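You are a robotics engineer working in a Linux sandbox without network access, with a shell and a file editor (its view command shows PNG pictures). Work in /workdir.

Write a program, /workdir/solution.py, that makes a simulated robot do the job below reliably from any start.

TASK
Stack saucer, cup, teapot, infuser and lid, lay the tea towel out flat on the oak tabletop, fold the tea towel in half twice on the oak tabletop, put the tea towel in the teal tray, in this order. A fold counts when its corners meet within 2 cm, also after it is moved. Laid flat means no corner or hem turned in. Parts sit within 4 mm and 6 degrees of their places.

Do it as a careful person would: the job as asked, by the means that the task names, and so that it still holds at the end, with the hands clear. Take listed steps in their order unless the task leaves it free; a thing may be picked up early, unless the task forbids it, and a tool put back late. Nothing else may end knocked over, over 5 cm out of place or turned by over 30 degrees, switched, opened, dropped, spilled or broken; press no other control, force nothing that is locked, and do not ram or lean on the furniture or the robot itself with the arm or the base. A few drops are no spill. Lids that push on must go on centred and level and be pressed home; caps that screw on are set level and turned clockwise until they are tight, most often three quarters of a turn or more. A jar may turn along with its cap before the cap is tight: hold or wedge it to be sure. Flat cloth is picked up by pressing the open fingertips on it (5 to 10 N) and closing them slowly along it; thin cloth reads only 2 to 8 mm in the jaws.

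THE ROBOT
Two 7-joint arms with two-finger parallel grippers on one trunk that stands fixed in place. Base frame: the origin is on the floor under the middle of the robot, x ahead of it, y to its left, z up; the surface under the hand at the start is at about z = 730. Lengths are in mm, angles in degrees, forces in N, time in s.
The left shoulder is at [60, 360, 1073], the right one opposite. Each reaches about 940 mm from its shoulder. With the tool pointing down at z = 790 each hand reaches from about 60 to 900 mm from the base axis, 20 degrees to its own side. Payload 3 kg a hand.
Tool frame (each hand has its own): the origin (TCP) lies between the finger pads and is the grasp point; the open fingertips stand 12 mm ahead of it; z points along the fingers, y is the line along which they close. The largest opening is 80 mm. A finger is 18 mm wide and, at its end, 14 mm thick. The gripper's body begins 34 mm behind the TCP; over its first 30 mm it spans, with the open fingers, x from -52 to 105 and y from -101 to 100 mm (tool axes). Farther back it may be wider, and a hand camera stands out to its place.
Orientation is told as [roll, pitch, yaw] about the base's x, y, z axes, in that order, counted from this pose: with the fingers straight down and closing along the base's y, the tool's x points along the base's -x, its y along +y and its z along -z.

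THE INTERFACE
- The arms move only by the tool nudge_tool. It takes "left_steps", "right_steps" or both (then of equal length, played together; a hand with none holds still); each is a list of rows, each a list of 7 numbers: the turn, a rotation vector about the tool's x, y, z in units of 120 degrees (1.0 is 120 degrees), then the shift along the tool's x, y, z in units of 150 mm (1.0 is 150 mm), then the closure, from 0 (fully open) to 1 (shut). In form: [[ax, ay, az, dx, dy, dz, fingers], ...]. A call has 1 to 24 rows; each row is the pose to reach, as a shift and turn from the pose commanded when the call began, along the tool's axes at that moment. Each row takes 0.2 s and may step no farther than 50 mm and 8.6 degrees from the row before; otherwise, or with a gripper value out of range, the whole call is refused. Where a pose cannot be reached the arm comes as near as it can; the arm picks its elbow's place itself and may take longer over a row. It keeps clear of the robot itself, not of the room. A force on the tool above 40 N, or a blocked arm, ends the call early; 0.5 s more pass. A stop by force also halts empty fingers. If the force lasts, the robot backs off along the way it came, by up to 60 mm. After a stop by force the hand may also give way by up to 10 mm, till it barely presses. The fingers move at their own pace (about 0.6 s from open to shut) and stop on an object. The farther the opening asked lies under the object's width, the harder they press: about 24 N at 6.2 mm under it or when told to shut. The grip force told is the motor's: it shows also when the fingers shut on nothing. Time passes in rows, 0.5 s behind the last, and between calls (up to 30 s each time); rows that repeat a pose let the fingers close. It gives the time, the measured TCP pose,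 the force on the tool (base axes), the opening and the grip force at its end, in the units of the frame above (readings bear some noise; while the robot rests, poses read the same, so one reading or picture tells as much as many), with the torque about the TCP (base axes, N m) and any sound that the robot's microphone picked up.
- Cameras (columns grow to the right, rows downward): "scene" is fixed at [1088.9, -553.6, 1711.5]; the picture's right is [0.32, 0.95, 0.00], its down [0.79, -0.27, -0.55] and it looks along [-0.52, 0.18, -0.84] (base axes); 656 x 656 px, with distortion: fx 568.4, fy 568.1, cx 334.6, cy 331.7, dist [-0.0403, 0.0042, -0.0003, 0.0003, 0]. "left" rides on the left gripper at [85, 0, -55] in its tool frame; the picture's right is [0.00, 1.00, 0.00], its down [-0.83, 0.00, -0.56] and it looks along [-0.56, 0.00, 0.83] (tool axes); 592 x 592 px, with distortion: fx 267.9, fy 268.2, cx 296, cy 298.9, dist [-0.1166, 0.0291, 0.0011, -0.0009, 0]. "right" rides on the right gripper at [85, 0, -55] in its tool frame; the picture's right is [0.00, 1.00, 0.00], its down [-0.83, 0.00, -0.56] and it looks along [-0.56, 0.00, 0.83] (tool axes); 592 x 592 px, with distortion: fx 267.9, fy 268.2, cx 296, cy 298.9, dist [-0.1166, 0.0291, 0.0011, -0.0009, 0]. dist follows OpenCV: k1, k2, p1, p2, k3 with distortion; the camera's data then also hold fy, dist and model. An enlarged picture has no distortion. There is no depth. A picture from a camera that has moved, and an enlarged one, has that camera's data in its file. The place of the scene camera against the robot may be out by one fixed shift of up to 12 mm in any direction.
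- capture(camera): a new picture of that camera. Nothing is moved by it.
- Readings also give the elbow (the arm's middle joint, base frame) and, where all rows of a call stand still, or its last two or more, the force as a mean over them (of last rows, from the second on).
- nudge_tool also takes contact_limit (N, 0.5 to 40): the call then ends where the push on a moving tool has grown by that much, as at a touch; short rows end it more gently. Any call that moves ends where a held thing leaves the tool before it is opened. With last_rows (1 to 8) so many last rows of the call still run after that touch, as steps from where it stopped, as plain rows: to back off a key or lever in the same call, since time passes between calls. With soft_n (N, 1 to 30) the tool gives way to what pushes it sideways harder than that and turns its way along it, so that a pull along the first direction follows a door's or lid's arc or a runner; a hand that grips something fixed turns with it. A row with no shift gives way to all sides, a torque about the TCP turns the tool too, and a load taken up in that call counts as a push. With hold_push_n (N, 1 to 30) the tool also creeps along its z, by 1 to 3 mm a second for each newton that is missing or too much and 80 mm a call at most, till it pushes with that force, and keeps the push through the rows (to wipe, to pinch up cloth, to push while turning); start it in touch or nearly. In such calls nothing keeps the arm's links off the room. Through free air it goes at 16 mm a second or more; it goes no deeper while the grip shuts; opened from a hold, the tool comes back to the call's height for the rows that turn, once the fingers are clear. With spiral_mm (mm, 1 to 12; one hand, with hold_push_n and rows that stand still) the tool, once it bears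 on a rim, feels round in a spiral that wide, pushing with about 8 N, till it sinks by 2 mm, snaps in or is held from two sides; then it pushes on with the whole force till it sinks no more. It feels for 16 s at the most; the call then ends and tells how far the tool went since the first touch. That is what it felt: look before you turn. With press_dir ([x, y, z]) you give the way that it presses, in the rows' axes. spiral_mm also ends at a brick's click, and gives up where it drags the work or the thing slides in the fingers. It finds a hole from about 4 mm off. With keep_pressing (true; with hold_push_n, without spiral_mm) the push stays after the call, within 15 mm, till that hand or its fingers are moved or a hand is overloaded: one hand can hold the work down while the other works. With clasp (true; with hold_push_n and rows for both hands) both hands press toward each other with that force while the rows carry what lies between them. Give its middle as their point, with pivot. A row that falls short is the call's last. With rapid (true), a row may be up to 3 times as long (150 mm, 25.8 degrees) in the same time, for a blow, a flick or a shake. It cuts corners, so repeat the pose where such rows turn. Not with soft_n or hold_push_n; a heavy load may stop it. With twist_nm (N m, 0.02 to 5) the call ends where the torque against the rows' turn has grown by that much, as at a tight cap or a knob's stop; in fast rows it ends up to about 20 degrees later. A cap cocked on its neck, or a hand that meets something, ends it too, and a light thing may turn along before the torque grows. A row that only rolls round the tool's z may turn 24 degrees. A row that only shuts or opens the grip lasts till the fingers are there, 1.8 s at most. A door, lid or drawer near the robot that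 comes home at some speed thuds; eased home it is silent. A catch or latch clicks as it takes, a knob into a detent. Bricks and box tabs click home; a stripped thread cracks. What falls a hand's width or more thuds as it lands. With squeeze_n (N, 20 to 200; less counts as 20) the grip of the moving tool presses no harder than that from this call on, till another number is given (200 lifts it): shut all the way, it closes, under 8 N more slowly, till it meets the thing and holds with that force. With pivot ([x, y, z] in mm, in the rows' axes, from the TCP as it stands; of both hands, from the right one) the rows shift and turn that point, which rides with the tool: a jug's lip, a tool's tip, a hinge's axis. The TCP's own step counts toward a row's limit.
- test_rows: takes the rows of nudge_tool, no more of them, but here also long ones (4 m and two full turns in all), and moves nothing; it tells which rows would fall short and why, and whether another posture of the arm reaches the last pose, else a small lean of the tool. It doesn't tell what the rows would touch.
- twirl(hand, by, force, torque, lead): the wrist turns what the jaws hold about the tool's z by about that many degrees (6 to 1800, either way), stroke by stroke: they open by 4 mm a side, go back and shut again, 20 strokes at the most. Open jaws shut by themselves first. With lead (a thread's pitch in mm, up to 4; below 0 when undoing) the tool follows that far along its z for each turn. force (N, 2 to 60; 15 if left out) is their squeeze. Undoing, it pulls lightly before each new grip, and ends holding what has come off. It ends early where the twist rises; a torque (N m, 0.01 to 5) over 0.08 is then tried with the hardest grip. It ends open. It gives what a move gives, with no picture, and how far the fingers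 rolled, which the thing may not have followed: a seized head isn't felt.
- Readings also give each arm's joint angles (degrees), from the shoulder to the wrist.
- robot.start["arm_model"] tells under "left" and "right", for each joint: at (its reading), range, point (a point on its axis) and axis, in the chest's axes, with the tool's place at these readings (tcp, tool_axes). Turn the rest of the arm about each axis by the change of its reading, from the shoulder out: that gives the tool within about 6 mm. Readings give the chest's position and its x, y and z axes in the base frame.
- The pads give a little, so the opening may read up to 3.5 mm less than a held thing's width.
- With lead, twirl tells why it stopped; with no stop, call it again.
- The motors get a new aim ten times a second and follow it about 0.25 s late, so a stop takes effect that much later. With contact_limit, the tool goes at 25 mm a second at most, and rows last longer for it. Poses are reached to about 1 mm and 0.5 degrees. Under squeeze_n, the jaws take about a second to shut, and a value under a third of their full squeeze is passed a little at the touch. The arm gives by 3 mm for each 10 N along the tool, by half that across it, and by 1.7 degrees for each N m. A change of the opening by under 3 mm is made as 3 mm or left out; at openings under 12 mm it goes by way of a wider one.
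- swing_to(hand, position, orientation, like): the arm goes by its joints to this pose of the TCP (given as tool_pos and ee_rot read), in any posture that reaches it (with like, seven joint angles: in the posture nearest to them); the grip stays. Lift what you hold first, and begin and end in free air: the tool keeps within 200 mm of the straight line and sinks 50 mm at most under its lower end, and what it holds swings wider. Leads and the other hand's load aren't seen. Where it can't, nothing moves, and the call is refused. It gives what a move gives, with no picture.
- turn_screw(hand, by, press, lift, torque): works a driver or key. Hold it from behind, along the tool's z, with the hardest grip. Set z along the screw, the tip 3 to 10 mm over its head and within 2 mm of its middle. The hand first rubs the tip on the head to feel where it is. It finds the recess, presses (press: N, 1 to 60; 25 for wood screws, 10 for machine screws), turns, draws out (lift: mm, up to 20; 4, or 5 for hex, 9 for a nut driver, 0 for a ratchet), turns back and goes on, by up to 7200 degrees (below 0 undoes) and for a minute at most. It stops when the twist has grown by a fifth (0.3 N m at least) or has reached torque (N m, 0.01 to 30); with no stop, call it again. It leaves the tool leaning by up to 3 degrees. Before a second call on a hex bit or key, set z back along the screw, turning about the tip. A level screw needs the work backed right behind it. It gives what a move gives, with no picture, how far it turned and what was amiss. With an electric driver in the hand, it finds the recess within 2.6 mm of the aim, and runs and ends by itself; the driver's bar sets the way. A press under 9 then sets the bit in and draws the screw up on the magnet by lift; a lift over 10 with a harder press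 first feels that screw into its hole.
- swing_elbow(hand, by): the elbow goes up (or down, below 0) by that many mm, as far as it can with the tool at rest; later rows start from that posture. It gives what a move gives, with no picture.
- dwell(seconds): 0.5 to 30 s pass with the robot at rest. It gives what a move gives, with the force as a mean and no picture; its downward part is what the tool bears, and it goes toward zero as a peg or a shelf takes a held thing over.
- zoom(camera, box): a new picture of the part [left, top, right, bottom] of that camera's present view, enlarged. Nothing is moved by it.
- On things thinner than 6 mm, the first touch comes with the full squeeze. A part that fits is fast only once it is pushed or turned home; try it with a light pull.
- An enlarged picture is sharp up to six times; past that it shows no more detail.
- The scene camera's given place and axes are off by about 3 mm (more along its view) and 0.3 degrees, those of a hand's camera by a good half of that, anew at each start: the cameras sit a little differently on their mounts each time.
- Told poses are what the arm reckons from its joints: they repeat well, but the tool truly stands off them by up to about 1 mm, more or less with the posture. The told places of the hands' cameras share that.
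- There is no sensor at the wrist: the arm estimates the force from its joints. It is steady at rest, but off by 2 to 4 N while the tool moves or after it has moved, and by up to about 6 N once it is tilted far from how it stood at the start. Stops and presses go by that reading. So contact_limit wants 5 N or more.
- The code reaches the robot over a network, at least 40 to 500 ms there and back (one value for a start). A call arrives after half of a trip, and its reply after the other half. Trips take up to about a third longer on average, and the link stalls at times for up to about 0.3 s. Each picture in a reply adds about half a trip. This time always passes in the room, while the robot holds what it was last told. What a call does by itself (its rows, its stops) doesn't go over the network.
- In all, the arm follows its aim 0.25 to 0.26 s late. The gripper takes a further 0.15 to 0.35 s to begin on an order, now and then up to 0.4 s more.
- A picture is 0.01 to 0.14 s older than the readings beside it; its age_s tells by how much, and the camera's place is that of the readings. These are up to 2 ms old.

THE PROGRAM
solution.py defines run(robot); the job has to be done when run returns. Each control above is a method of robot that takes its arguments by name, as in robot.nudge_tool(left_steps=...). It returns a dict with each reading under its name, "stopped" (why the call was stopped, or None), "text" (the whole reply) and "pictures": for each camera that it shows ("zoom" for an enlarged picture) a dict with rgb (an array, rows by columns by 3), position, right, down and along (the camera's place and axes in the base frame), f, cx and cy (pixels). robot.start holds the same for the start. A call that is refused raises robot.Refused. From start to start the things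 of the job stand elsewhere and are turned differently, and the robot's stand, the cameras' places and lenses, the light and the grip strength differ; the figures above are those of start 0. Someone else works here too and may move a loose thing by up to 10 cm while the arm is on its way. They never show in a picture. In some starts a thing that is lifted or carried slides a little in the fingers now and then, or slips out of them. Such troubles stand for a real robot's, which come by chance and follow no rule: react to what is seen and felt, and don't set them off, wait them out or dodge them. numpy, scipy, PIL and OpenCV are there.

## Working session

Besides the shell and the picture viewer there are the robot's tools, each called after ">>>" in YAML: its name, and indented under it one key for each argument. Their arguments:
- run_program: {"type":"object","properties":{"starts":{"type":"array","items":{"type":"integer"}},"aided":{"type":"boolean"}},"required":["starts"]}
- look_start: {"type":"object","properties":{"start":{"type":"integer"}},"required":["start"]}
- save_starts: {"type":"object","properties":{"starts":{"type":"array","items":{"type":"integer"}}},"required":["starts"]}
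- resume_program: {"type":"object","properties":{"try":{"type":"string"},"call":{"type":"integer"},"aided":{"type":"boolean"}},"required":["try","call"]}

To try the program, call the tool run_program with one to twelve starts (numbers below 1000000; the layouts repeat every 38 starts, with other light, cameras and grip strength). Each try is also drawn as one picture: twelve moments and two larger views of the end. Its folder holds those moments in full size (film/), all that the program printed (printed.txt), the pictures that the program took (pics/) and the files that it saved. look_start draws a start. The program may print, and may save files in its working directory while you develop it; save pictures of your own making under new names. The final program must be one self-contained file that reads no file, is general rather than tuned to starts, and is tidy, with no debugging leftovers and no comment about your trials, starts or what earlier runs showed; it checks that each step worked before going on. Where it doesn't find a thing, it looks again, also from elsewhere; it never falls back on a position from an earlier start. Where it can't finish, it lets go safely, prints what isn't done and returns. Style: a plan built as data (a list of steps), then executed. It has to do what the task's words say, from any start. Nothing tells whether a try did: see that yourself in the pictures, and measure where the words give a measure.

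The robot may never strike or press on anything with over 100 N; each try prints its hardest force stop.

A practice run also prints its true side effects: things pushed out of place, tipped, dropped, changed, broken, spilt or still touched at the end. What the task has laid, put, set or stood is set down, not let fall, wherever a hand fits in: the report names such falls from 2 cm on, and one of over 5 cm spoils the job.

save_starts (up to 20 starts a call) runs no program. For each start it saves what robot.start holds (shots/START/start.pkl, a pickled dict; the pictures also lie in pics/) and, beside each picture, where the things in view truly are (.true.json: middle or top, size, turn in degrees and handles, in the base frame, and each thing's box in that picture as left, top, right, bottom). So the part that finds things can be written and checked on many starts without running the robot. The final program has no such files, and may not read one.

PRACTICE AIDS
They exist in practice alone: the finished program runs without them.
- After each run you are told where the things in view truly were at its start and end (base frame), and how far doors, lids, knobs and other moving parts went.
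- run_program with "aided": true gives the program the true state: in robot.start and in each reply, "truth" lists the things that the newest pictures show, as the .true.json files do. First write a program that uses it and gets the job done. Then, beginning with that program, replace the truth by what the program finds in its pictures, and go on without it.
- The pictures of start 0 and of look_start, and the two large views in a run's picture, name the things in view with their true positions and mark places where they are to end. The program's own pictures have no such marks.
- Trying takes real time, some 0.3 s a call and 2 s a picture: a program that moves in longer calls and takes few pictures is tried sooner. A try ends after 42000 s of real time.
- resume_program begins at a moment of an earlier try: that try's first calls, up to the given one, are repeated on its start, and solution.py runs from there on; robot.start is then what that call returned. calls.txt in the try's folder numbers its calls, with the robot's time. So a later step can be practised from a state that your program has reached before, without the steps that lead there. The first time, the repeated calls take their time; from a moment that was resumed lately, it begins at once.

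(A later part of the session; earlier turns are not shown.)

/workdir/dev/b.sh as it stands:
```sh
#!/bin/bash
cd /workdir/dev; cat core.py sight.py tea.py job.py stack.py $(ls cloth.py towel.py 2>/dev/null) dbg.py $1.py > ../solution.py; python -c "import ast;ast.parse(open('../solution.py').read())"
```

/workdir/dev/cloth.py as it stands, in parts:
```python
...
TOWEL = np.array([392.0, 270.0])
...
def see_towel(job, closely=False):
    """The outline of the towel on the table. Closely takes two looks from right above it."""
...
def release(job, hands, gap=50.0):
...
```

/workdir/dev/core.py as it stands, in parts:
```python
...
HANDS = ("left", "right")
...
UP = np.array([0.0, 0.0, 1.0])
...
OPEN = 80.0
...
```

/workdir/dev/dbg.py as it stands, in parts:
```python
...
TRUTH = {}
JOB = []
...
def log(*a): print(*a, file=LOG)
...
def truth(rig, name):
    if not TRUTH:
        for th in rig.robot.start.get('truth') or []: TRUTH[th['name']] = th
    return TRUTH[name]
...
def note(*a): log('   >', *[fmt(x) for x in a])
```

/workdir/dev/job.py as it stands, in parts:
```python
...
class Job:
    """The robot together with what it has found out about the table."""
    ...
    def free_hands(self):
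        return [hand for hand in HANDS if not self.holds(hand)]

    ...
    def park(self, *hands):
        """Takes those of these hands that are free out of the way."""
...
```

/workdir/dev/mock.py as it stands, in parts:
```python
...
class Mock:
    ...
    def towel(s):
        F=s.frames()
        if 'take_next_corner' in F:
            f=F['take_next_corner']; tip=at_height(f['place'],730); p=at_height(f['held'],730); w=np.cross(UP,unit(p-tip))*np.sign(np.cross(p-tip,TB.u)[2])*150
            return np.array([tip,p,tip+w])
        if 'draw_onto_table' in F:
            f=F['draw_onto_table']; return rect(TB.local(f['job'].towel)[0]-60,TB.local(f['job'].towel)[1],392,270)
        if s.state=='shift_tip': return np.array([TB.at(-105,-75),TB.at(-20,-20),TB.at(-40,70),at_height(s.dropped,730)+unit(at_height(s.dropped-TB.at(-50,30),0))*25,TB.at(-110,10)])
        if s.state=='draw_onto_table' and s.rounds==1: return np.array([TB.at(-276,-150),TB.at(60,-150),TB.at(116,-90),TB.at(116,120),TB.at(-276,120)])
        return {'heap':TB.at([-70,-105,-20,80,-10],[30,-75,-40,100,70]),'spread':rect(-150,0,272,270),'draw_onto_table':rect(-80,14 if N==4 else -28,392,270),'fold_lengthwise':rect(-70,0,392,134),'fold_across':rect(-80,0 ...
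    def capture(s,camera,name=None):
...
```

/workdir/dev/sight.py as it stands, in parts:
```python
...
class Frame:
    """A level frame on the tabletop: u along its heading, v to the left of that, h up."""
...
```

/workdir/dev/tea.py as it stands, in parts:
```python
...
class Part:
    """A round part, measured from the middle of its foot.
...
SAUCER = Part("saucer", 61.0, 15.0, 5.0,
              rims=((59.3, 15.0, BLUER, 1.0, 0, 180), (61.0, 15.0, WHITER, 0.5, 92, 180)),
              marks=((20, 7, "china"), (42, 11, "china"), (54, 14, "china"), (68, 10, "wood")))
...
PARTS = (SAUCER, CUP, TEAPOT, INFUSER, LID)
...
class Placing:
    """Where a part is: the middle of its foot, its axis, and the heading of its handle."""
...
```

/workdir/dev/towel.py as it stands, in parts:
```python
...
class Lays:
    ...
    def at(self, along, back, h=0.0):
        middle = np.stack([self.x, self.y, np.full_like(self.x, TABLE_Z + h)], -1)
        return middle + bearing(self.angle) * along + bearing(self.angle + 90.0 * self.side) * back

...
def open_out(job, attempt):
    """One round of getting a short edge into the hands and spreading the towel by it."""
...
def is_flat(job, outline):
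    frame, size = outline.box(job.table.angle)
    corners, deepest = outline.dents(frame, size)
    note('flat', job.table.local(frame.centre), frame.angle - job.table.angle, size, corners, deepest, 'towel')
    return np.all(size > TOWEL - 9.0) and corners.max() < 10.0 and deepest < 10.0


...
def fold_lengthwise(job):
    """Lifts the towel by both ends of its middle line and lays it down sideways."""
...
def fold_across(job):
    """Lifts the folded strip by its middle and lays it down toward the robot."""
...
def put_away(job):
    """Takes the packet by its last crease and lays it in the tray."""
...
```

```bash
cd /workdir; cat dev/stack.py dev/sight.py
```

```text
# ---------------------------------------------------------------- stacking

HOVER = 95.0


def sight_part(job, hand, part, guess):
    """The part's placing from where the hand is, or None if it isn't near the guess."""
    view = job.rig.zoom(hand, guess.at(part.height * 0.7), part.radius + 28.0)
    placing, match = fit_part(view, part, guess, 10.0)
    marks = mark_match([view], [surfaces(view)], part, placing.foot, placing.axis, on_ground=False)
    note('sight', part, placing, match, marks)
    if match < 0.33 or marks < 0.65 or placing.tilt() > 25.0:
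        return None
    if part.limbs:
        placing.handle += wrap(handle_heading([view], part, placing) - placing.handle,
                               180.0 if part is TEAPOT else 360.0)
    return placing


def measure(job, hand, part, last=None):
    """The mean of two looks at a part from opposite sides, or None if it isn't near where it was."""
    guess = job.placings[part]
    job.hover(guess.at(part.height), HOVER, [hand], last)
    if hand not in job.rig.cast:
        job.capture(hand)
    first = sight_part(job, hand, part, guess)
    if first is None:
        return None
    job.turn_half_round(hand)
    guess = Placing(first.at(part.height) - guess.axis * part.height, guess.axis, first.handle)
    second = sight_part(job, hand, part, guess)
    if second is None or norm((first.at(part.height) - second.at(part.height))[:2]) > 12.0:
        return None
    placing = Placing((first.foot + second.foot) / 2, unit(first.axis + second.axis), (first.handle + second.handle) / 2)
    note('measure', part, placing)
    return placing


def find_again(job, part):
    """Searches round a part's last place, then over the whole table."""
    places = [job.placings[part].foot] + [job.table.at(u, v) for u, v in ((-60, 260), (-60, 0), (100, 200), (-60, -260))]
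    taken = [(neighbour, placing.foot) for neighbour, placing in job.placings.items() if neighbour is not part]
    views = []
    for place in places:
        views.append(job.look(at_height(place, TABLE_Z), 330.0))
        found = search_parts(views, [part], job.table, taken)
        if found:
            job.placings[part] = found[part]
            if part.limbs:
                found[part].handle = handle_heading(views, part, found[part])
            return
    raise Failed("the %s was not found" % part.name)


def floor_under(job, p):
    """The height of the tabletop or of the tea tray's floor at a point."""
    on_tray = np.all(np.abs(job.tea_tray.local(p)[:2]) < TEA_TRAY_HALF)
    return TABLE_Z + TRAY_FLOOR * on_tray


def inspect(job, hand, part, last=None):
    """Measures a part from close by, following it if it has been moved. Heights are taken from what it stands on."""
    for _ in range(3):
        placing = measure(job, hand, part, last)
        if placing:
            middle, base = placing.at(part.height * 0.8), job.under.get(part)
            floor = job.placings[base].foot[2] + base.seat if base else floor_under(job, middle)
            if placing.tilt() < 2.5:
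                placing.foot, placing.axis = middle - UP * part.height * 0.8, UP
            if abs(placing.foot[2] - floor) < 8.0:
                placing.foot[2] = floor + 0.6 * part.radius * norm(placing.axis[:2])
            job.placings[part] = placing
            return placing
        find_again(job, part)
    raise Failed("the %s could not be measured" % part.name)


def grasp_pose(part, placing, yaw, side, lean):
    """The tool's pose on a part; side tells on which side of the tool the part's axis lies."""
    radius, height, inward = part.grip
    across = bearing(yaw + 90.0) * side
    axes = turn(np.cross(across, UP), inward) @ tool_axes(yaw, lean)
    return placing.foot + tipped(placing.axis) @ (UP * height - across * radius), tipped(placing.axis) @ axes


def seat_of(job, base):
    """The placing that the next part has when it sits on the base."""
    placing = job.placings[base]
    return Placing(placing.at(base.height * 0.8) + UP * (base.seat - base.height * 0.8), UP, placing.handle)


def plan_transfer(job, part, seat, spins, hands=HANDS):
    """Chooses hand, grasp and one of the turns for taking a part to a placing."""
    source = job.placings[part]
    posts, end_posts = job.posts(skip=[part]), job.posts(skip=PARTS[:PARTS.index(part) + 1])
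    grasps = [(yaw, 1.0) for yaw in np.arange(0.0, 360.0, 15.0)]
    if part is CUP:
        grasps = [(source.handle + way - 90.0 * side, side) for way in (0.0, 90.0, -90.0) for side in (1.0, -1.0)]
    options = []
    for hand, (yaw, side), lean in product(hands, grasps, (0.0, 10.0, -10.0, 20.0, -20.0, -30.0)):
        p, axes = grasp_pose(part, source, yaw, side, lean)
        cost = job.pose_cost(hand, p, axes, part.jaws[0], posts) + strain(hand, at_height(p, seat.foot[2] + 90.0), axes)
        cost += abs(lean) * (3.0 if part is TEAPOT else 1.0) + job.turn_cost(hand, p, axes)
        cost += norm(job.rig.aim[hand][0] - p) / 50.0
        for spin in spins if cost < IMPOSSIBLE else ():
            q, final = grasp_pose(part, seat, yaw + spin, side, lean)
            roll = abs(wrist_roll(hand, q, yaw + spin) - wrist_roll(hand, p, yaw))
            total = cost + job.pose_cost(hand, q, final, part.jaws[0], end_posts) + roll / 20.0
            options.append((total + strain(hand, q + UP * 70.0, final), hand, yaw, side, lean, spin))
    if not options or min(options)[0] >= IMPOSSIBLE:
        raise Failed("no hand can take the %s to its place" % part.name)
    note('plan', part, min(options))
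    return min(options)[1:]


def holds(rig, hand, part):
    return abs(rig.width(hand) - part.jaws[1]) < 3.5


def let_go(job, hand, gap, rise=70.0):
    rig = job.rig
    p, axes = rig.aim[hand]
    rig.move(hand, (None, None, gap))
    rig.move(hand, (p + UP * 30.0,), (p + UP * rise,), step=30.0)


def pick(job, hand, part, p, axes):
    """Closes the hand on a part at a pose. Gives how far the tool stands from that pose, in its own axes."""
    rig, gap, wanted = job.rig, part.jaws[0], p
    job.park(other(hand))
    above = p + job.placings[part].axis * 20.0
    job.go({hand: (above + UP * 30.0, axes, gap)})
    clear = rig.move(hand, (above,), (), step=15.0, contact_limit=8.0)
    if clear and part is TEAPOT:
        rig.move(hand, (p - UP * 7.0,), step=8.0, contact_limit=5.0)
        wanted = p = at_height(p, rig.pose(hand)[0][2] + 2.0)
    if clear and rig.move(hand, (p,), step=8.0, contact_limit=8.0):
        rig.move(hand, (None, None, 0.0))
    if not holds(rig, hand, part):
        let_go(job, hand, gap)
        raise Failed("the %s was not gripped" % part.name)
    return axes.T @ (rig.pose(hand)[0] - wanted) * [1.0, 0.0, 1.0]


def carry(job, hand, part, p, axes):
    """Takes the held part to a pose of the tool, no higher than needed."""
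    rig = job.rig
    here, now = rig.aim[hand]
    posts = job.posts(skip=[part])
    track = np.linspace(here, p, 12)[:, None, :2]
    near = np.linalg.norm(track - posts[:, :2], axis=-1).min(0) < posts[:, 2] + part.grip[0] + 90.0
    z = max(p[2], here[2] + 25.0, posts[near, 3].max(initial=0.0) + part.grip[1] + 15.0)
    across = rig.route(hand, (at_height(here, z), now), (at_height(p, z), axes))
    rig.move(hand, (here + UP * 12.0,), (at_height(here, z),), *across, (p,), (), step=28.0, swing=6.0)
    if not holds(rig, hand, part):
        job.under.pop(part, None)
        job.placings[part] = Placing(at_height(rig.pose(hand)[0], TABLE_Z), UP)
        let_go(job, hand, part.jaws[0])
        find_again(job, part)
        raise Failed("the %s slipped out of the fingers" % part.name)


def lower(job, hand, p, axes, beyond):
    """Lowers the held part until it bears on something. Gives the height left to the pose, or None without a touch."""
    rig = job.rig
    rig.move(hand, (at_height(p, rig.aim[hand][0][2]), axes), ())
    if rig.move(hand, (p - UP * beyond,), step=5.0, contact_limit=6.0):
        return None
    return rig.pose(hand)[0][2] - p[2]


def put_down(job, hand, part, spot, p, axes):
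    """Stands the held part on a free spot, for which the tool has this pose."""
    carry(job, hand, part, p + UP * 25.0, axes)
    lower(job, hand, p, axes, 10.0)
    job.under.pop(part, None)
    job.placings[part] = spot
    let_go(job, hand, part.jaws[0])


def take_off(job, part):
    """Takes a part off the stack and back to where it came from."""
    spot = job.homes[part]
    spins = [wrap(spot.handle - job.placings[part].handle)] if part.limbs else (-45.0, 0.0, 45.0)
    hand, yaw, side, lean, spin = plan_transfer(job, part, spot, spins)
    pick(job, hand, part, *grasp_pose(part, job.placings[part], yaw, side, lean))
    put_down(job, hand, part, spot, *grasp_pose(part, spot, yaw + spin, side, lean))


def plan_stacking(job, part, base, hands=HANDS):
    """Chooses hand, grasp and turn for putting a part on its base. Handles end up along the table's depth."""
    handle, spins = job.placings[part].handle, np.arange(-90.0, 91.0, 45.0)
    if part.limbs:
        spins = [wrap(job.table.angle + way - handle) for way in (0.0, 180.0)]
    if part is TEAPOT:
        spins = [wrap(job.placings[base].handle - handle)]
    return plan_transfer(job, part, seat_of(job, base), spins, hands)


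def stack(job, part, base):
    """Puts a part on its base and checks how it sits."""
    if part in job.under:
        take_off(job, part)
    hand = plan_stacking(job, part, base)[0]
    inspect(job, hand, base)
    source = inspect(job, hand, part, plan_stacking(job, part, base, [hand])[1])
    hand, yaw, side, lean, spin = plan_stacking(job, part, base, [hand])
    grasp = grasp_pose(part, source, yaw, side, lean)
    miss = pick(job, hand, part, *grasp)
    seat = seat_of(job, base)
    p, axes = grasp_pose(part, seat, yaw + spin, side, lean)
    p = p + axes @ miss
    carry(job, hand, part, p + UP * (base.height - base.seat + 12.0), axes)
    left = lower(job, hand, p, axes, 4.0)
    note('down', part, left, job.capture(hand))
    if left is None or left > 7.0:
        put_down(job, hand, part, source, *grasp)
        raise Failed("the %s did not go into the %s" % (part.name, base.name))
    job.homes[part], job.under[part] = source, base
    job.placings[part] = Placing(seat.foot.copy(), UP, source.handle + spin)
    let_go(job, hand, part.jaws[0])
    placing = inspect(job, hand, part)
    off = placing.at(part.height * 0.8) - seat.at(part.height * 0.8)
    note('seated', part, off, placing.tilt())
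    if placing.tilt() > 3.0 or norm(off[:2]) > 2.8 or abs(off[2]) > 6.0:
        raise Failed("the %s does not sit on the %s" % (part.name, base.name))


# ---------------------------------------------------------------- table and tray

TABLE_HALF = (286.0, 420.0)
TRAY_HALF = (125.0, 91.0)
TRAY_RIM = 35.0
TRAY_FLOOR = 4.0
TEA_TRAY_HALF = (175.0, 120.0)
TEA_TRAY_RIM = 14.0
OAK = np.array([0.25, 0.38])


class Frame:
    """A level frame on the tabletop: u along its heading, v to the left of that, h up."""

    def __init__(self, centre, angle):
        self.centre, self.angle = at_height(centre, TABLE_Z), float(angle)
        self.u, self.v = bearing(angle), bearing(angle + 90)

    def at(self, u, v, h=0.0):
        u, v, h = (np.asarray(x, float)[..., None] for x in (u, v, h))
        return self.centre + u * self.u + v * self.v + h * UP

    def local(self, points):
        return (np.asarray(points, float) - self.centre) @ np.array([self.u, self.v, UP]).T

    def outside(self, half, points):
        """How far points lie outside a rectangle of these half sizes round the frame's centre."""
        return (np.abs(self.local(points)[..., :2]) - half).max(-1)

    def grid(self, half_u, half_v, step, h=0.0):
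        u, v = (np.arange(-round(half / step), round(half / step) + 1) * step for half in (half_u, half_v))
        return self.at(*np.meshgrid(u, v, indexing="ij"), h)


def tealness(view):
    return ramp(-view.tones[..., 0], 0.2, 0.4) * ramp(view.tones[..., 1], -0.3, -0.15)


def woodness(view):
    return ramp(view.tones[..., 0] + view.tones[..., 1], 0.3, 0.52) * ramp(view.tones[..., 2], 3.6, 4.0)


def brownness(view):
    red, yellow, _ = np.moveaxis(view.tones, -1, 0)
    return ramp(red - 0.6 * yellow, 0.02, 0.1)


def colour_cast(view, table):
    """How far the tones of the tabletop in a picture lie from those of oak in white light."""
    tones, seen = view.sample(view.tones, table.grid(TABLE_HALF[0] - 30.0, 190.0, 8.0))
    tones = tones[seen & (tones[..., 0] > 0.0) & (np.abs(tones[..., 1] - 0.42) < 0.25), :2]
    return np.array([*(np.median(tones, 0) - OAK), 0.0], np.float32) if len(tones) > 200 else None


def pooled(views, images, points):
    """The mean of the images at these points over the views that show them, and how many do."""
    samples = [view.sample(image, points) for view, image in zip(views, images)]
    count = sum(seen.astype(float) for _, seen in samples)
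    return sum(values * seen for values, seen in samples) / np.maximum(count, 1), count


def outline_contrast(views, images, frame, half, band, sides, h=0.0):
    """How much more the images hold just inside these sides of a rectangle than just outside."""
    along, depth = np.linspace(-0.85, 0.85, 40)[:, None], np.linspace(0.1, 1.0, 4)[None] * band
    contrasts = []
    for axis, sign in sides:
        offsets = np.array([half[axis] - depth, half[axis] + depth]) * sign
        places = (offsets, along * half[1]) if axis == 0 else (along * half[0], offsets)
        values, count = pooled(views, images, frame.at(*np.broadcast_arrays(*places), h))
        contrasts.append(np.mean((values[0] - values[1]) * (count.min(0) > 0)))
    return np.array(contrasts)


def fit_rectangle(score, frame, reach):
    """Climbs from a frame to the nearby one with the best score."""
    def moved(x):
        return Frame(frame.at(x[0], x[1]), frame.angle + x[2] / 4)
    simplex = np.vstack([np.zeros(3), np.eye(3) * reach])
    best = optimize.minimize(lambda x: -score(moved(x)), np.zeros(3), method="Nelder-Mead",
                             options=dict(initial_simplex=simplex, xatol=0.2, fatol=1e-3))
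    return moved(best.x)


def best_rectangle(views, images, around, angles, half, band, span, h=0.0):
    """Searches near a point for the rectangle that the images fill and that they end at."""
    step = band / 3
    u, v = (np.abs(np.arange(-round((x + band) / step), round((x + band) / step) + 1)) * step - x for x in half)
    outside = np.maximum(u[:, None], v[None])
    kernel = (np.where(outside > 0, -1.0, np.where(outside > -band, 1.0, 0.05))).astype(np.float32)
    found = []
    for angle in angles:
        points = Frame(around, angle).grid(half[0] + span, half[1] + span, step, h)
        values, count = pooled(views, images, points)
        scores = cv2.filter2D(((values - 0.5) * (count > 0)).astype(np.float32), -1, kernel,
                              borderType=cv2.BORDER_CONSTANT)
        peak = np.unravel_index(np.argmax(scores), scores.shape)
        found.append((scores[peak], Frame(points[peak], angle)))
    return max(found, key=lambda pair: pair[0])[1]


def find_table(views):
    """The tabletop's frame, with u pointing away from the robot; None if its edges don't show."""
    images = [np.maximum(woodness(view), tealness(view)).astype(np.float32) for view in views]
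    frame = best_rectangle(views, images, (600.0, 0.0, 0.0), np.arange(-75.0, 76.0, 3.0), TABLE_HALF, 30.0, 550.0)
    sides = [(0, -1), (1, -1), (1, 1)]
    for band in (25.0, 10.0):
        frame = fit_rectangle(lambda f: outline_contrast(views, images, f, TABLE_HALF, band, sides) @ [2, 1, 1],
                              frame, band / 2)
    near, right, left = outline_contrast(views, images, frame, TABLE_HALF, 25.0, sides)
    return frame if near > 0.3 and max(right, left) > 0.3 else None


def find_tray(views, table, likeness, half, rim):
    """The frame of a tray's rim, with u along its length and away from the robot; None if it doesn't show."""
    images = [likeness(view).astype(np.float32) for view in views]
    points = table.grid(*TABLE_HALF, 8.0, rim / 2)
    amount = ndimage.uniform_filter(pooled(views, images, points)[0], int(half[1] / 4.5), mode="constant")
    if amount.max() < 0.3:
        return None
    middle = points[np.unravel_index(np.argmax(amount), amount.shape)]
    frame = best_rectangle(views, images, middle, table.angle + np.arange(-90.0, 90.0, 5.0), half, 18.0, 110.0, rim)
    sides = [(0, -1), (0, 1), (1, -1), (1, 1)]
    for band in (12.0, 4.0):
        frame = fit_rectangle(lambda f: outline_contrast(views, images, f, half, band, sides, rim).sum(),
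                              frame, band / 2)
    return frame if np.sort(outline_contrast(views, images, frame, half, 12.0, sides, rim))[1] > 0.2 else None
```

```bash
cd /workdir; cat > dev/e24.py <<'EOF'
def setup(job):
    rig = job.rig; T = lambda n: truth(rig, n)
    t = T('oak tabletop'); job.table = tb = Frame(np.array(t['top'], float), t['yaw'] + 90)
    t = TRUTH.get('basket'); job.tray = Frame(np.array(t['top'], float), t['yaw'] + 90) if t else Frame(tb.at(-80, -300), tb.angle)
    job.tea_tray = Frame(tb.at(-71, 278), tb.angle); z = 4.
    for p in PARTS: job.placings[p] = Placing(tb.at(-176, 230, z), UP, tb.angle); z += p.seat
    job.placings[SAUCER] = Placing(tb.at(-176, 230, 4.), UP); job.towel = tb.at(-50, 0)
    job.placings[Part('other', 110., 72., 0, (), ())] = Placing(tb.at(0, 290, 4.), UP)
LIMIT = 190
def run(robot):
    job = Job(robot); JOB.append(job); setup(job)
    try:
        for it in range(8):
            if len(job.free_hands()) == 2:
                release(job, [h for h in HANDS if job.rig.gap[h] < OPEN], OPEN)
                job.outline = see_towel(job); note('STATE', it, job.rig.reading['time_s'])
                if is_flat(job, job.outline) or job.outline.area > 0.95 * TOWEL.prod():
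                    job.outline = see_towel(job, closely=True); is_flat(job, job.outline)
                    fold_lengthwise(job); fold_across(job); put_away(job); job.park(*HANDS); note('END', job.rig.reading['time_s'])
                    break
            if job.rig.reading['time_s'] > LIMIT: break
            try: open_out(job, it)
            except Failed as e: note('FAILED', e, job.rig.reading['time_s'])
    except Exception:
        import traceback; log(traceback.format_exc())
EOF
dev/b.sh e24; cd /tmp; for n in 3 0 26 10; do python /workdir/dev/mock.py $n & if [ $n = 0 ]; then wait; fi; done; wait
```

```text
Traceback (most recent call last):
  File "solution.py", line 2001, in run
    fold_lengthwise(job); fold_across(job); put_away(job); job.park(*HANDS); note('END', job.rig.reading['time_s'])
    ~~~~~~~~~~~~~~~^^^^^
  File "solution.py", line 1840, in fold_lengthwise
    poses = reachable(job, [option for near in HANDS for option in press_pairs(
  File "solution.py", line 1381, in reachable
    raise Failed("the hands do not get to the towel")
sol.Failed: the hands do not get to the towel

0 state draw_onto_table sim s 136 calls 72 cpu 8
3 state put_away sim s 240 calls 120 cpu 10
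10 state put_away sim s 233 calls 115 cpu 11
26 state put_away sim s 226 calls 113 cpu 11
```

```bash
cd /workdir; sed -i "s/rect(-80,14 if N==4 else -28,392,270)/rect(-82,G['lane'](G['JOB'][0]),392,270)/" dev/mock.py; cd /tmp; for n in 0 4; do (python /workdir/dev/mock.py $n -v | grep -a "reach\|flat\|state\|FAIL\|Err" | tail -7) & done; wait; for n in 32 5; do (python /workdir/dev/mock.py $n -v | grep -a "reach\|flat\|state\|FAIL\|Err" | tail -7) & done; wait
```

```text
   > reach 0 20.19 ((r [-97.6, -31.6] 49.15 0.08))
   > reach 0 0.94 ((r [4.8, 14.2] 0.00 0.08))
   > flat [-79.6, -15.0, 0.0] -0.40 [394.3, 271.5] [1.7, 2.3, 41.9, 2.3] 29.29 TRUE[[-92,20,5],[-120,-49,1],[-30,-65,32],[66,111,1]] 0.21
   > flat [-80.3, -15.0, 0.0] -0.35 [392.9, 271.5] [1.7, 3.1, 40.8, 1.5] 28.24 TRUE[[-92,20,5],[-120,-49,1],[-30,-65,32],[66,111,1]] 0.21
    poses = reachable(job, [option for near in HANDS for option in press_pairs(
  File "solution.py", line 1381, in reachable
4 state draw_onto_table sim s 136 calls 71 cpu 8
   > reach 0 15.37 ((r [-118.7, 6.5] 35.21 10.00))
   > reach 0 2.31 ((r [4.8, -3.0] 0.00 0.08))
   > flat [-79.6, -15.0, 0.0] -0.41 [394.3, 271.5] [1.7, 2.9, 41.9, 1.6] 29.29 TRUE[[-73,0,7],[-113,-64,1],[-33,-48,28],[109,95,1]] 0.26
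   > flat [-80.3, -15.0, 0.0] -0.35 [392.9, 271.5] [1.7, 3.1, 40.8, 1.5] 28.24 TRUE[[-73,0,7],[-113,-64,1],[-33,-48,28],[109,95,1]] 0.26
    poses = reachable(job, [option for near in HANDS for option in press_pairs(
  File "solution.py", line 1381, in reachable
0 state draw_onto_table sim s 136 calls 72 cpu 8
   > reach 0 20.19 ((r [-97.6, -31.6] 49.15 0.08))
   > reach 0 0.94 ((r [4.8, 14.2] 0.00 0.08))
   > flat [-79.6, -15.0, 0.0] -0.40 [394.3, 271.5] [1.7, 2.3, 41.9, 2.3] 29.29 TRUE[[-69,36,2],[-140,-17,1],[-85,-53,38],[97,21,19]] 0.22
   > flat [-80.3, -15.0, 0.0] -0.35 [392.9, 271.5] [1.7, 3.1, 40.8, 1.5] 28.24 TRUE[[-69,36,2],[-140,-17,1],[-85,-53,38],[97,21,19]] 0.22
    poses = reachable(job, [option for near in HANDS for option in press_pairs(
  File "solution.py", line 1381, in reachable
5 state draw_onto_table sim s 139 calls 73 cpu 7
   > reach 0 8.78 ((r [42.2, -63.0] 0.00 0.08))
   > flat [-79.6, -15.0, 0.0] -0.39 [394.3, 271.5] [1.7, 2.3, 41.9, 3.1] 29.33 TRUE[[-93,7,5],[-123,-94,8],[-107,-19,36],[24,122,1]] 0.3
   > flat [-80.3, -15.0, 0.0] -0.35 [392.9, 271.5] [1.7, 3.1, 40.8, 1.5] 28.24 TRUE[[-93,7,5],[-123,-94,8],[-107,-19,36],[24,122,1]] 0.3
   > reach 3 14.03 ((l [-254.7, -14.9] -178.16 0.08) (r [94.2, -3.7] -178.16 0.08))
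   > reach 0 0.93 ((r [-69.9, -0.0] -269.97 0.08))
   > reach 0 1146.42 ((r [-159.7, -0.1] -269.95 0.08))
32 state put_away sim s 237 calls 116 cpu 10
```

>>> run_program:
  starts: [3,0,4,32,1,26,7,2,10,9,12,19]
  aided: true

```text
start 3: the program ran to its end; ended at 302 s after 171 calls; force stops 0; side effects: none; picture: runs/042_start3/film.png
truly, at the start (base frame, mm): blue-rimmed saucer middle [435.0, 180.0, 741.0], turned -90.0 degrees; wide teacup middle [570.0, 180.0, 759.0], turned 90.0 degrees; little teapot middle [658.0, 257.0, 770.0], turned -90.0 degrees; tea infuser middle [505.0, 303.0, 758.0], turned -90.0 degrees; teapot lid middle [418.0, 303.0, 748.0], turned -90.0 degrees; tea towel middle [617.0, -49.0, 748.0], its own corners [[552.0, -31.0, 731.0], [529.0, -118.0, 742.0], [539.0, -50.0, 770.0], [708.0, 47.0, 731.0]], 29% lying open; oak tabletop top [611.0, -50.0, 730.0], turned -90.0 degrees; basket top [537.0, -345.0, 734.0], turned -93.0 degrees; teal tray middle [537.0, -345.0, 747.0], turned -93.0 degrees; wooden tea tray middle [540.0, 228.0, 737.0], turned -90.0 degrees
truly, at the end (base frame, mm): blue-rimmed saucer middle [435.0, 180.0, 741.0], turned -90.0 degrees; wide teacup middle [570.0, 180.0, 759.0], turned 90.0 degrees; little teapot middle [658.0, 257.0, 770.0], turned -90.0 degrees; tea infuser middle [505.0, 303.0, 758.0], turned -90.0 degrees; teapot lid middle [418.0, 303.0, 748.0], turned -90.0 degrees; tea towel middle [544.0, -342.0, 740.0], its own corners [[657.0, -299.0, 735.0], [637.0, -302.0, 741.0], [627.0, -283.0, 735.0], [647.0, -295.0, 735.0]], 26% lying open; oak tabletop top [611.0, -50.0, 730.0], turned -90.0 degrees; basket top [537.0, -345.0, 734.0], turned -93.0 degrees
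truly, parts that move: coffee mill drawer slides from 0 (shut) to 70 (open) mm: -0 at the start, -0 to -0 on the way, -0 at the end

start 0: the program ran to its end; ended at 192 s after 112 calls; force stops 3, the hardest at 51 N; side effects: ts towel is still touched; picture: runs/042_start0/film.png
truly, at the start (base frame, mm): blue-rimmed saucer middle [385.0, -170.0, 741.0], turned -90.0 degrees; wide teacup middle [520.0, -170.0, 759.0], turned 90.0 degrees; little teapot middle [608.0, -93.0, 770.0], turned -90.0 degrees; tea infuser middle [455.0, -47.0, 758.0], turned -90.0 degrees; teapot lid middle [368.0, -47.0, 748.0], turned -90.0 degrees; tea towel middle [549.0, -422.0, 750.0], its own corners [[488.0, -400.0, 737.0], [448.0, -464.0, 731.0], [528.0, -448.0, 758.0], [670.0, -305.0, 731.0]], 26% lying open; oak tabletop top [561.0, -400.0, 730.0], turned -90.0 degrees; basket top [493.0, -701.0, 734.0], turned -92.0 degrees; wooden tea tray middle [490.0, -122.0, 737.0], turned -90.0 degrees; pepper mill middle [950.0, 110.0, 960.0], turned 0.0 degrees; coffee mill middle [990.0, -130.0, 982.0], turned 0.0 degrees; coffee mill drawer middle [990.0, -157.0, 944.0], slid to -0.0 (shut 0.0, open 70.0); teal tray middle [493.0, -701.0, 747.0], turned -92.0 degrees; coffee mill crank middle [1048.0, -130.0, 1088.0], turned to -0.0 degrees (shut 0.0, open 360.0)
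truly, at the end (base frame, mm): blue-rimmed saucer middle [385.0, -170.0, 741.0], turned -90.0 degrees; wide teacup middle [520.0, -170.0, 759.0], turned 90.0 degrees; little teapot middle [608.0, -93.0, 770.0], turned -90.0 degrees; tea infuser middle [455.0, -47.0, 758.0], turned -90.0 degrees; teapot lid middle [368.0, -47.0, 748.0], turned -90.0 degrees; tea towel middle [471.0, -319.0, 1257.0], its own corners [[504.0, -295.0, 1250.0], [483.0, -292.0, 1494.0], [472.0, -280.0, 1130.0], [461.0, -351.0, 1032.0]], 17% lying open; oak tabletop top [561.0, -400.0, 730.0], turned -90.0 degrees; basket top [493.0, -701.0, 734.0], turned -92.0 degrees; teal tray middle [493.0, -701.0, 747.0], turned -92.0 degrees
truly, parts that move: coffee mill drawer slides from 0 (shut) to 70 (open) mm: -0 at the start, -0 to -0 on the way, -0 at the end; coffee mill crank turns from 0 (shut) to 360 (open) degrees: -0 at the start, -0 to -0 on the way, -0 at the end

start 4: the program ran to its end; ended at 144 s after 94 calls; force stops 0; side effects: none; picture: runs/042_start4/film.png
truly, at the start (base frame, mm): blue-rimmed saucer middle [435.0, -170.0, 741.0], turned -90.0 degrees; wide teacup middle [570.0, -170.0, 759.0], turned 90.0 degrees; little teapot middle [658.0, -93.0, 770.0], turned -90.0 degrees; tea infuser middle [505.0, -47.0, 758.0], turned -90.0 degrees; teapot lid middle [418.0, -47.0, 748.0], turned -90.0 degrees; tea towel middle [592.0, -403.0, 752.0], its own corners [[519.0, -380.0, 735.0], [491.0, -449.0, 731.0], [581.0, -465.0, 762.0], [677.0, -289.0, 731.0]], 21% lying open; oak tabletop top [611.0, -400.0, 730.0], turned -90.0 degrees; basket top [490.0, -695.0, 734.0], turned -95.0 degrees; teal tray middle [490.0, -695.0, 747.0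], turned -95.0 degrees; wooden tea tray middle [540.0, -122.0, 737.0], turned -90.0 degrees
truly, at the end (base frame, mm): blue-rimmed saucer middle [435.0, -170.0, 741.0], turned -90.0 degrees; wide teacup middle [570.0, -170.0, 759.0], turned 90.0 degrees; little teapot middle [658.0, -93.0, 770.0], turned -90.0 degrees; tea infuser middle [505.0, -47.0, 758.0], turned -90.0 degrees; teapot lid middle [418.0, -47.0, 748.0], turned -90.0 degrees; tea towel middle [528.0, -375.0, 732.0], its own corners [[316.0, -486.0, 731.0], [348.0, -233.0, 757.0], [741.0, -258.0, 731.0], [677.0, -495.0, 731.0]], 98% lying open; oak tabletop top [611.0, -400.0, 730.0], turned -90.0 degrees; basket top [490.0, -695.0, 734.0], turned -95.0 degrees; teal tray middle [490.0, -695.0, 747.0], turned -95.0 degrees
truly, parts that move: coffee mill drawer slides from 0 (shut) to 70 (open) mm: -0 at the start, -0 to -0 on the way, -0 at the end

start 32: the program ran to its end; ended at 193 s after 107 calls; force stops 0; side effects: ts towel is still touched; picture: runs/042_start32/film.png
truly, at the start (base frame, mm): blue-rimmed saucer middle [324.0, -133.0, 741.0], turned -86.0 degrees; wide teacup middle [459.0, -124.0, 759.0], turned 94.0 degrees; little teapot middle [544.0, 5.0, 771.0], turned 4.0 degrees; tea infuser middle [385.0, -6.0, 758.0], turned -86.0 degrees; teapot lid middle [299.0, -12.0, 748.0], turned -86.0 degrees; tea towel middle [474.0, -356.0, 747.0], its own corners [[418.0, -343.0, 735.0], [388.0, -444.0, 738.0], [404.0, -369.0, 766.0], [535.0, -228.0, 731.0]], 30% lying open; oak tabletop top [511.0, -350.0, 730.0], turned -90.0 degrees; basket top [416.0, -652.0, 734.0], turned -86.0 degrees; wooden tea tray middle [426.0, -78.0, 737.0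], turned -86.0 degrees; teal tray middle [416.0, -652.0, 747.0], turned -86.0 degrees
truly, at the end (base frame, mm): blue-rimmed saucer middle [324.0, -133.0, 741.0], turned -86.0 degrees; wide teacup middle [459.0, -124.0, 759.0], turned 94.0 degrees; little teapot middle [544.0, 5.0, 771.0], turned 4.0 degrees; tea infuser middle [385.0, -6.0, 758.0], turned -86.0 degrees; teapot lid middle [299.0, -12.0, 748.0], turned -86.0 degrees; tea towel middle [459.0, -260.0, 1303.0], its own corners [[457.0, -229.0, 1177.0], [424.0, -297.0, 1077.0], [491.0, -245.0, 1283.0], [464.0, -228.0, 1532.0]], 16% lying open; oak tabletop top [511.0, -350.0, 730.0], turned -90.0 degrees; basket top [416.0, -652.0, 734.0], turned -86.0 degrees
truly, parts that move: coffee mill drawer slides from 0 (shut) to 70 (open) mm: -0 at the start, -0 to -0 on the way, -0 at the end

start 1: the program ran to its end; ended at 302 s after 173 calls; force stops 0; side effects: none; picture: runs/042_start1/film.png
truly, at the start (base frame, mm): blue-rimmed saucer middle [531.0, 170.0, 741.0], turned -88.0 degrees; wide teacup middle [665.0, 174.0, 759.0], turned 92.0 degrees; little teapot middle [751.0, 253.0, 770.0], turned -88.0 degrees; tea infuser middle [597.0, 295.0, 758.0], turned -88.0 degrees; teapot lid middle [510.0, 292.0, 748.0], turned -88.0 degrees; tea towel middle [680.0, -69.0, 749.0], its own corners [[616.0, -49.0, 731.0], [600.0, -128.0, 740.0], [612.0, -90.0, 790.0], [763.0, 44.0, 731.0]], 27% lying open; oak tabletop top [711.0, -50.0, 730.0], turned -90.0 degrees; basket top [643.0, -353.0, 734.0], turned -91.0 degrees; wooden tea tray middle [634.0, 221.0, 737.0], turned -88.0 degrees; teal tray middle [643.0, -353.0, 747.0], turned -91.0 degrees
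truly, at the end (base frame, mm): blue-rimmed saucer middle [531.0, 170.0, 741.0], turned -88.0 degrees; wide teacup middle [665.0, 174.0, 759.0], turned 92.0 degrees; little teapot middle [751.0, 253.0, 770.0], turned -88.0 degrees; tea infuser middle [597.0, 295.0, 758.0], turned -88.0 degrees; teapot lid middle [510.0, 292.0, 748.0], turned -88.0 degrees; tea towel middle [645.0, -351.0, 743.0], its own corners [[743.0, -317.0, 735.0], [728.0, -304.0, 737.0], [747.0, -284.0, 737.0], [738.0, -327.0, 736.0]], 26% lying open; oak tabletop top [711.0, -50.0, 730.0], turned -90.0 degrees; basket top [643.0, -353.0, 734.0], turned -91.0 degrees
truly, parts that move: coffee mill drawer slides from 0 (shut) to 70 (open) mm: -0 at the start, -0 to -0 on the way, -0 at the end; coffee mill crank turns from 0 (shut) to 360 (open) degrees: -0 at the start, -0 to -0 on the way, -0 at the end

start 26: the program ran to its end; ended at 294 s after 168 calls; force stops 2, the hardest at 78 N; side effects: ts towel is still touched; picture: runs/042_start26/film.png
truly, at the start (base frame, mm): blue-rimmed saucer middle [332.0, 182.0, 741.0], turned -91.0 degrees; wide teacup middle [467.0, 179.0, 759.0], turned 89.0 degrees; little teapot middle [556.0, 253.0, 770.0], turned -91.0 degrees; tea infuser middle [405.0, 304.0, 758.0], turned -91.0 degrees; teapot lid middle [318.0, 306.0, 748.0], turned -91.0 degrees; tea towel middle [415.0, -70.0, 750.0], its own corners [[339.0, -57.0, 732.0], [306.0, -119.0, 733.0], [409.0, -115.0, 754.0], [488.0, 39.0, 731.0]], 23% lying open; oak tabletop top [511.0, -50.0, 730.0], turned -90.0 degrees; basket top [436.0, -351.0, 734.0], turned -90.0 degrees; teal tray middle [436.0, -351.0, 747.0], turned -90.0 degrees; wooden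 tea tray middle [438.0, 228.0, 737.0], turned -91.0 degrees; cover board middle [690.0, -288.0, 607.0], turned -90.0 degrees; coffee mill middle [940.0, 220.0, 982.0], turned 0.0 degrees; coffee mill drawer middle [940.0, 193.0, 944.0], slid to -0.0 (shut 0.0, open 70.0); pepper mill middle [900.0, 460.0, 960.0], turned 0.0 degrees
truly, at the end (base frame, mm): blue-rimmed saucer middle [332.0, 182.0, 741.0], turned -91.0 degrees; wide teacup middle [467.0, 179.0, 759.0], turned 89.0 degrees; little teapot middle [556.0, 253.0, 770.0], turned -91.0 degrees; tea infuser middle [405.0, 304.0, 758.0], turned -91.0 degrees; teapot lid middle [318.0, 306.0, 748.0], turned -91.0 degrees; tea towel middle [427.0, -92.0, 732.0], its own corners [[633.0, -217.0, 731.0], [611.0, 59.0, 733.0], [220.0, 10.0, 733.0], [236.0, -223.0, 734.0]], 96% lying open; oak tabletop top [511.0, -50.0, 730.0], turned -90.0 degrees; basket top [436.0, -351.0, 734.0], turned -90.0 degrees; cover board middle [690.0, -288.0, 607.0], turned -90.0 degrees; teal tray middle [436.0, -351.0, 747.0], turned -90.0 degrees; wooden tea tray middle [438.0, 228.0, 737.0], turned -91.0 degrees
truly, parts that move: coffee mill drawer slides from 0 (shut) to 70 (open) mm: -0 at the start, -0 to -0 on the way, -0 at the end; coffee mill crank turns from 0 (shut) to 360 (open) degrees: -0 at the start, -0 to -0 on the way, -0 at the end

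start 7: the program ran to its end; ended at 343 s after 195 calls; force stops 0; side effects: none; picture: runs/042_start7/film.png
truly, at the start (base frame, mm): blue-rimmed saucer middle [485.0, 230.0, 741.0], turned -90.0 degrees; wide teacup middle [620.0, 230.0, 759.0], turned 90.0 degrees; little teapot middle [708.0, 307.0, 770.0], turned -90.0 degrees; tea infuser middle [555.0, 353.0, 758.0], turned -90.0 degrees; teapot lid middle [468.0, 353.0, 748.0], turned -90.0 degrees; tea towel middle [563.0, -13.0, 751.0], its own corners [[523.0, -12.0, 731.0], [498.0, -99.0, 731.0], [528.0, -78.0, 798.0], [597.0, 124.0, 731.0]], 25% lying open; oak tabletop top [661.0, 0.0, 730.0], turned -90.0 degrees; basket top [622.0, -304.0, 734.0], turned -93.0 degrees; wooden tea tray middle [590.0, 278.0, 737.0], turned -90.0 degrees; teal tray middle [622.0, -304.0, 747.0], turned -93.0 degrees
truly, at the end (base frame, mm): blue-rimmed saucer middle [485.0, 230.0, 741.0], turned -90.0 degrees; wide teacup middle [620.0, 230.0, 759.0], turned 90.0 degrees; little teapot middle [708.0, 307.0, 770.0], turned -90.0 degrees; tea infuser middle [555.0, 353.0, 758.0], turned -90.0 degrees; teapot lid middle [468.0, 353.0, 748.0], turned -90.0 degrees; tea towel middle [609.0, -298.0, 743.0], its own corners [[679.0, -357.0, 735.0], [661.0, -369.0, 735.0], [716.0, -365.0, 736.0], [711.0, -363.0, 735.0]], 26% lying open; oak tabletop top [661.0, 0.0, 730.0], turned -90.0 degrees; basket top [622.0, -304.0, 734.0], turned -93.0 degrees
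truly, parts that move: coffee mill drawer slides from 0 (shut) to 70 (open) mm: -0 at the start, -0 to -0 on the way, -0 at the end

start 2: the program ran to its end; ended at 383 s after 205 calls; force stops 0; side effects: none; picture: runs/042_start2/film.png
truly, at the start (base frame, mm): blue-rimmed saucer middle [357.0, 117.0, 741.0], turned -45.0 degrees; wide teacup middle [452.0, 212.0, 759.0], turned 135.0 degrees; little teapot middle [461.0, 328.0, 770.0], turned -45.0 degrees; tea infuser middle [320.0, 253.0, 758.0], turned -45.0 degrees; teapot lid middle [258.0, 192.0, 748.0], turned -45.0 degrees; tea towel middle [583.0, 57.0, 748.0], its own corners [[528.0, 14.0, 734.0], [580.0, -61.0, 749.0], [606.0, 34.0, 790.0], [547.0, 201.0, 731.0]], 24% lying open; oak tabletop top [644.0, 78.0, 730.0], turned -45.0 degrees; basket top [783.0, -198.0, 734.0], turned -43.0 degrees; coffee mill drawer middle [776.0, 554.0, 944.0], slid to -0.0 (shut 0.0, open 70.0); coffee mill middle [757.0, 573.0, 982.0], turned 45.0 degrees; wooden tea tray middle [397.0, 225.0, 737.0], turned -45.0 degrees; sponge middle [919.0, 594.0, 916.0], turned -145.0 degrees
truly, at the end (base frame, mm): blue-rimmed saucer middle [357.0, 117.0, 741.0], turned -45.0 degrees; wide teacup middle [452.0, 212.0, 759.0], turned 135.0 degrees; little teapot middle [461.0, 328.0, 770.0], turned -45.0 degrees; tea infuser middle [320.0, 253.0, 758.0], turned -45.0 degrees; teapot lid middle [258.0, 192.0, 748.0], turned -45.0 degrees; tea towel middle [803.0, -190.0, 739.0], its own corners [[916.0, -182.0, 735.0], [895.0, -136.0, 754.0], [909.0, -169.0, 736.0], [912.0, -169.0, 741.0]], 28% lying open; oak tabletop top [644.0, 78.0, 730.0], turned -45.0 degrees; basket top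 [783.0, -198.0, 734.0], turned -43.0 degrees; pepper mill middle [559.0, 714.0, 960.0], turned 45.0 degrees
truly, parts that move: coffee mill drawer slides from 0 (shut) to 70 (open) mm: -0 at the start, -0 to -0 on the way, -0 at the end

start 10: the program ran to its end; ended at 170 s after 163 calls; force stops 0; side effects: ts towel is still touched; picture: runs/042_start10/film.png
truly, at the start (base frame, mm): blue-rimmed saucer middle [357.0, 187.0, 741.0], turned -45.0 degrees; wide teacup middle [453.0, 283.0, 759.0], turned 135.0 degrees; little teapot middle [461.0, 399.0, 770.0], turned -45.0 degrees; tea infuser middle [320.0, 324.0, 758.0], turned -45.0 degrees; teapot lid middle [258.0, 262.0, 748.0], turned -45.0 degrees; tea towel middle [641.0, 135.0, 752.0], its own corners [[585.0, 94.0, 731.0], [625.0, 25.0, 737.0], [662.0, 91.0, 767.0], [613.0, 272.0, 731.0]], 21% lying open; oak tabletop top [644.0, 149.0, 730.0], turned -45.0 degrees; basket top [824.0, -87.0, 734.0], turned -44.0 degrees; wooden tea tray middle [397.0, 296.0, 737.0], turned -45.0 degrees; coffee mill middle [757.0, 643.0, 982.0], turned 45.0 degrees; coffee mill drawer middle [776.0, 624.0, 944.0], slid to -0.0 (shut 0.0, open 70.0)
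truly, at the end (base frame, mm): blue-rimmed saucer middle [357.0, 187.0, 741.0], turned -45.0 degrees; wide teacup middle [453.0, 283.0, 759.0], turned 135.0 degrees; little teapot middle [461.0, 399.0, 770.0], turned -45.0 degrees; tea infuser middle [320.0, 324.0, 758.0], turned -45.0 degrees; teapot lid middle [258.0, 262.0, 748.0], turned -45.0 degrees; tea towel middle [521.0, -15.0, 728.0], its own corners [[486.0, -209.0, 728.0], [383.0, -11.0, 627.0], [510.0, 126.0, 737.0], [748.0, 31.0, 733.0]], 70% lying open; oak tabletop top [644.0, 149.0, 730.0], turned -45.0 degrees; basket top [824.0, -87.0, 734.0], turned -44.0 degrees; teal tray middle [824.0, -87.0, 747.0], turned -44.0 degrees; wooden tea tray middle [397.0, 296.0, 737.0], turned -45.0 degrees
truly, parts that move: coffee mill drawer slides from 0 (shut) to 70 (open) mm: -0 at the start, -0 to -0 on the way, -0 at the end

start 9: the program ran to its end; ended at 420 s after 243 calls; force stops 0; side effects: none; picture: runs/042_start9/film.png
truly, at the start (base frame, mm): blue-rimmed saucer middle [392.0, 81.0, 741.0], turned -45.0 degrees; wide teacup middle [488.0, 177.0, 759.0], turned 135.0 degrees; little teapot middle [496.0, 293.0, 770.0], turned -45.0 degrees; tea infuser middle [355.0, 218.0, 758.0], turned -45.0 degrees; teapot lid middle [293.0, 156.0, 748.0], turned -45.0 degrees; tea towel middle [660.0, 25.0, 748.0], its own corners [[592.0, -4.0, 736.0], [619.0, -82.0, 735.0], [700.0, -25.0, 761.0], [654.0, 120.0, 731.0]], 24% lying open; oak tabletop top [680.0, 43.0, 730.0], turned -45.0 degrees; basket top [825.0, -234.0, 734.0], turned -44.0 degrees; wooden tea tray middle [433.0, 190.0, 737.0], turned -45.0 degrees; teal tray middle [825.0, -234.0, 747.0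], turned -44.0 degrees; coffee mill middle [792.0, 537.0, 982.0], turned 45.0 degrees; coffee mill drawer middle [811.0, 518.0, 944.0], slid to -0.0 (shut 0.0, open 70.0)
truly, at the end (base frame, mm): blue-rimmed saucer middle [392.0, 81.0, 741.0], turned -45.0 degrees; wide teacup middle [488.0, 177.0, 759.0], turned 135.0 degrees; little teapot middle [496.0, 293.0, 770.0], turned -45.0 degrees; tea infuser middle [355.0, 218.0, 758.0], turned -45.0 degrees; teapot lid middle [293.0, 156.0, 748.0], turned -45.0 degrees; tea towel middle [850.0, -228.0, 745.0], its own corners [[826.0, -115.0, 743.0], [889.0, -136.0, 762.0], [873.0, -177.0, 735.0], [861.0, -156.0, 735.0]], 26% lying open; oak tabletop top [680.0, 43.0, 730.0], turned -45.0 degrees; basket top [825.0, -234.0, 734.0], turned -44.0 degrees
truly, parts that move: coffee mill drawer slides from 0 (shut) to 70 (open) mm: -0 at the start, -0 to -0 on the way, -0 at the end; coffee mill crank turns from 0 (shut) to 360 (open) degrees: -0 at the start, -0 to -0 on the way, -0 at the end

start 12: the program ran to its end; ended at 308 s after 182 calls; force stops 0; side effects: none; picture: runs/042_start12/film.png
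truly, at the start (base frame, mm): blue-rimmed saucer middle [392.0, 152.0, 741.0], turned -45.0 degrees; wide teacup middle [488.0, 248.0, 759.0], turned 135.0 degrees; little teapot middle [496.0, 364.0, 770.0], turned -45.0 degrees; tea infuser middle [355.0, 288.0, 758.0], turned -45.0 degrees; teapot lid middle [293.0, 227.0, 748.0], turned -45.0 degrees; tea towel middle [610.0, 62.0, 748.0], its own corners [[541.0, 33.0, 731.0], [546.0, -38.0, 731.0], [641.0, -14.0, 759.0], [624.0, 179.0, 752.0]], 24% lying open; oak tabletop top [680.0, 114.0, 730.0], turned -45.0 degrees; basket top [817.0, -166.0, 734.0], turned -47.0 degrees; wooden tea tray middle [433.0, 260.0, 737.0], turned -45.0 degrees; teal tray middle [817.0, -166.0, 747.0], turned -47.0 degrees; coffee mill middle [792.0, 608.0, 982.0], turned 45.0 degrees; coffee mill drawer middle [811.0, 589.0, 944.0], slid to -0.0 (shut 0.0, open 70.0)
truly, at the end (base frame, mm): blue-rimmed saucer middle [392.0, 152.0, 741.0], turned -45.0 degrees; wide teacup middle [488.0, 248.0, 759.0], turned 135.0 degrees; little teapot middle [496.0, 364.0, 770.0], turned -45.0 degrees; tea infuser middle [355.0, 288.0, 758.0], turned -45.0 degrees; teapot lid middle [293.0, 227.0, 748.0], turned -45.0 degrees; tea towel middle [829.0, -158.0, 743.0], its own corners [[937.0, -149.0, 754.0], [917.0, -144.0, 753.0], [942.0, -124.0, 735.0], [925.0, -142.0, 735.0]], 26% lying open; oak tabletop top [680.0, 114.0, 730.0], turned -45.0 degrees; basket top [816.0, -167.0, 734.0], turned -47.0 degrees
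truly, parts that move: coffee mill drawer slides from 0 (shut) to 70 (open) mm: -0 at the start, -0 to -0 on the way, -0 at the end

start 19: the program ran to its end; ended at 232 s after 138 calls; force stops 0; side effects: ts towel is still touched; picture: runs/042_start19/film.png
truly, at the start (base frame, mm): blue-rimmed saucer middle [437.0, 164.0, 741.0], turned -87.0 degrees; wide teacup middle [572.0, 172.0, 759.0], turned 93.0 degrees; little teapot middle [655.0, 253.0, 770.0], turned -87.0 degrees; tea infuser middle [500.0, 291.0, 758.0], turned -87.0 degrees; teapot lid middle [413.0, 285.0, 748.0], turned -87.0 degrees; tea towel middle [628.0, -46.0, 749.0], its own corners [[557.0, -26.0, 731.0], [538.0, -110.0, 731.0], [588.0, -102.0, 775.0], [679.0, 67.0, 731.0]], 23% lying open; oak tabletop top [611.0, -50.0, 730.0], turned -90.0 degrees; basket top [524.0, -347.0, 734.0], turned -95.0 degrees; teal tray middle [524.0, -347.0, 747.0], turned -95.0 degrees; wooden tea tray middle [539.0, 218.0, 737.0], turned -87.0 degrees; lock cover middle [830.0, -228.0, 623.0], turned -90.0 degrees; lock case middle [790.0, -50.0, 615.0], turned -90.0 degrees; cover board middle [790.0, -288.0, 607.0], turned -90.0 degrees
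truly, at the end (base frame, mm): blue-rimmed saucer middle [437.0, 164.0, 741.0], turned -87.0 degrees; wide teacup middle [572.0, 172.0, 759.0], turned 93.0 degrees; little teapot middle [655.0, 253.0, 770.0], turned -87.0 degrees; teapot lid middle [413.0, 285.0, 748.0], turned -87.0 degrees; tea towel middle [571.0, -229.0, 759.0], its own corners [[531.0, -198.0, 731.0], [549.0, -69.0, 731.0], [573.0, -401.0, 736.0], [717.0, -277.0, 858.0]], 42% lying open; oak tabletop top [611.0, -50.0, 730.0], turned -90.0 degrees; basket top [524.0, -347.0, 734.0], turned -95.0 degrees; wooden tea tray middle [539.0, 218.0, 737.0], turned -87.0 degrees; teal tray middle [524.0, -347.0, 747.0], turned -95.0 degrees; cover board middle [790.0, -288.0, 607.0], turned -90.0 degrees; lock cover middle [830.0, -228.0, 623.0], turned -90.0 degrees; porcelain door knob middle [845.0, -378.0, 628.0], turned -90.0 degrees; lock case middle [790.0, -50.0, 615.0], turned -90.0 degrees; coffee mill drawer middle [1040.0, 193.0, 944.0], slid to -0.0 (shut 0.0, open 70.0); coffee mill middle [1040.0, 220.0, 982.0], turned 0.0 degrees; folded yellow t-shirt middle [715.0, -329.0, 458.0], turned -91.0 degrees
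truly, parts that move: coffee mill drawer slides from 0 (shut) to 70 (open) mm: -0 at the start, -0 to -0 on the way, -0 at the end
```

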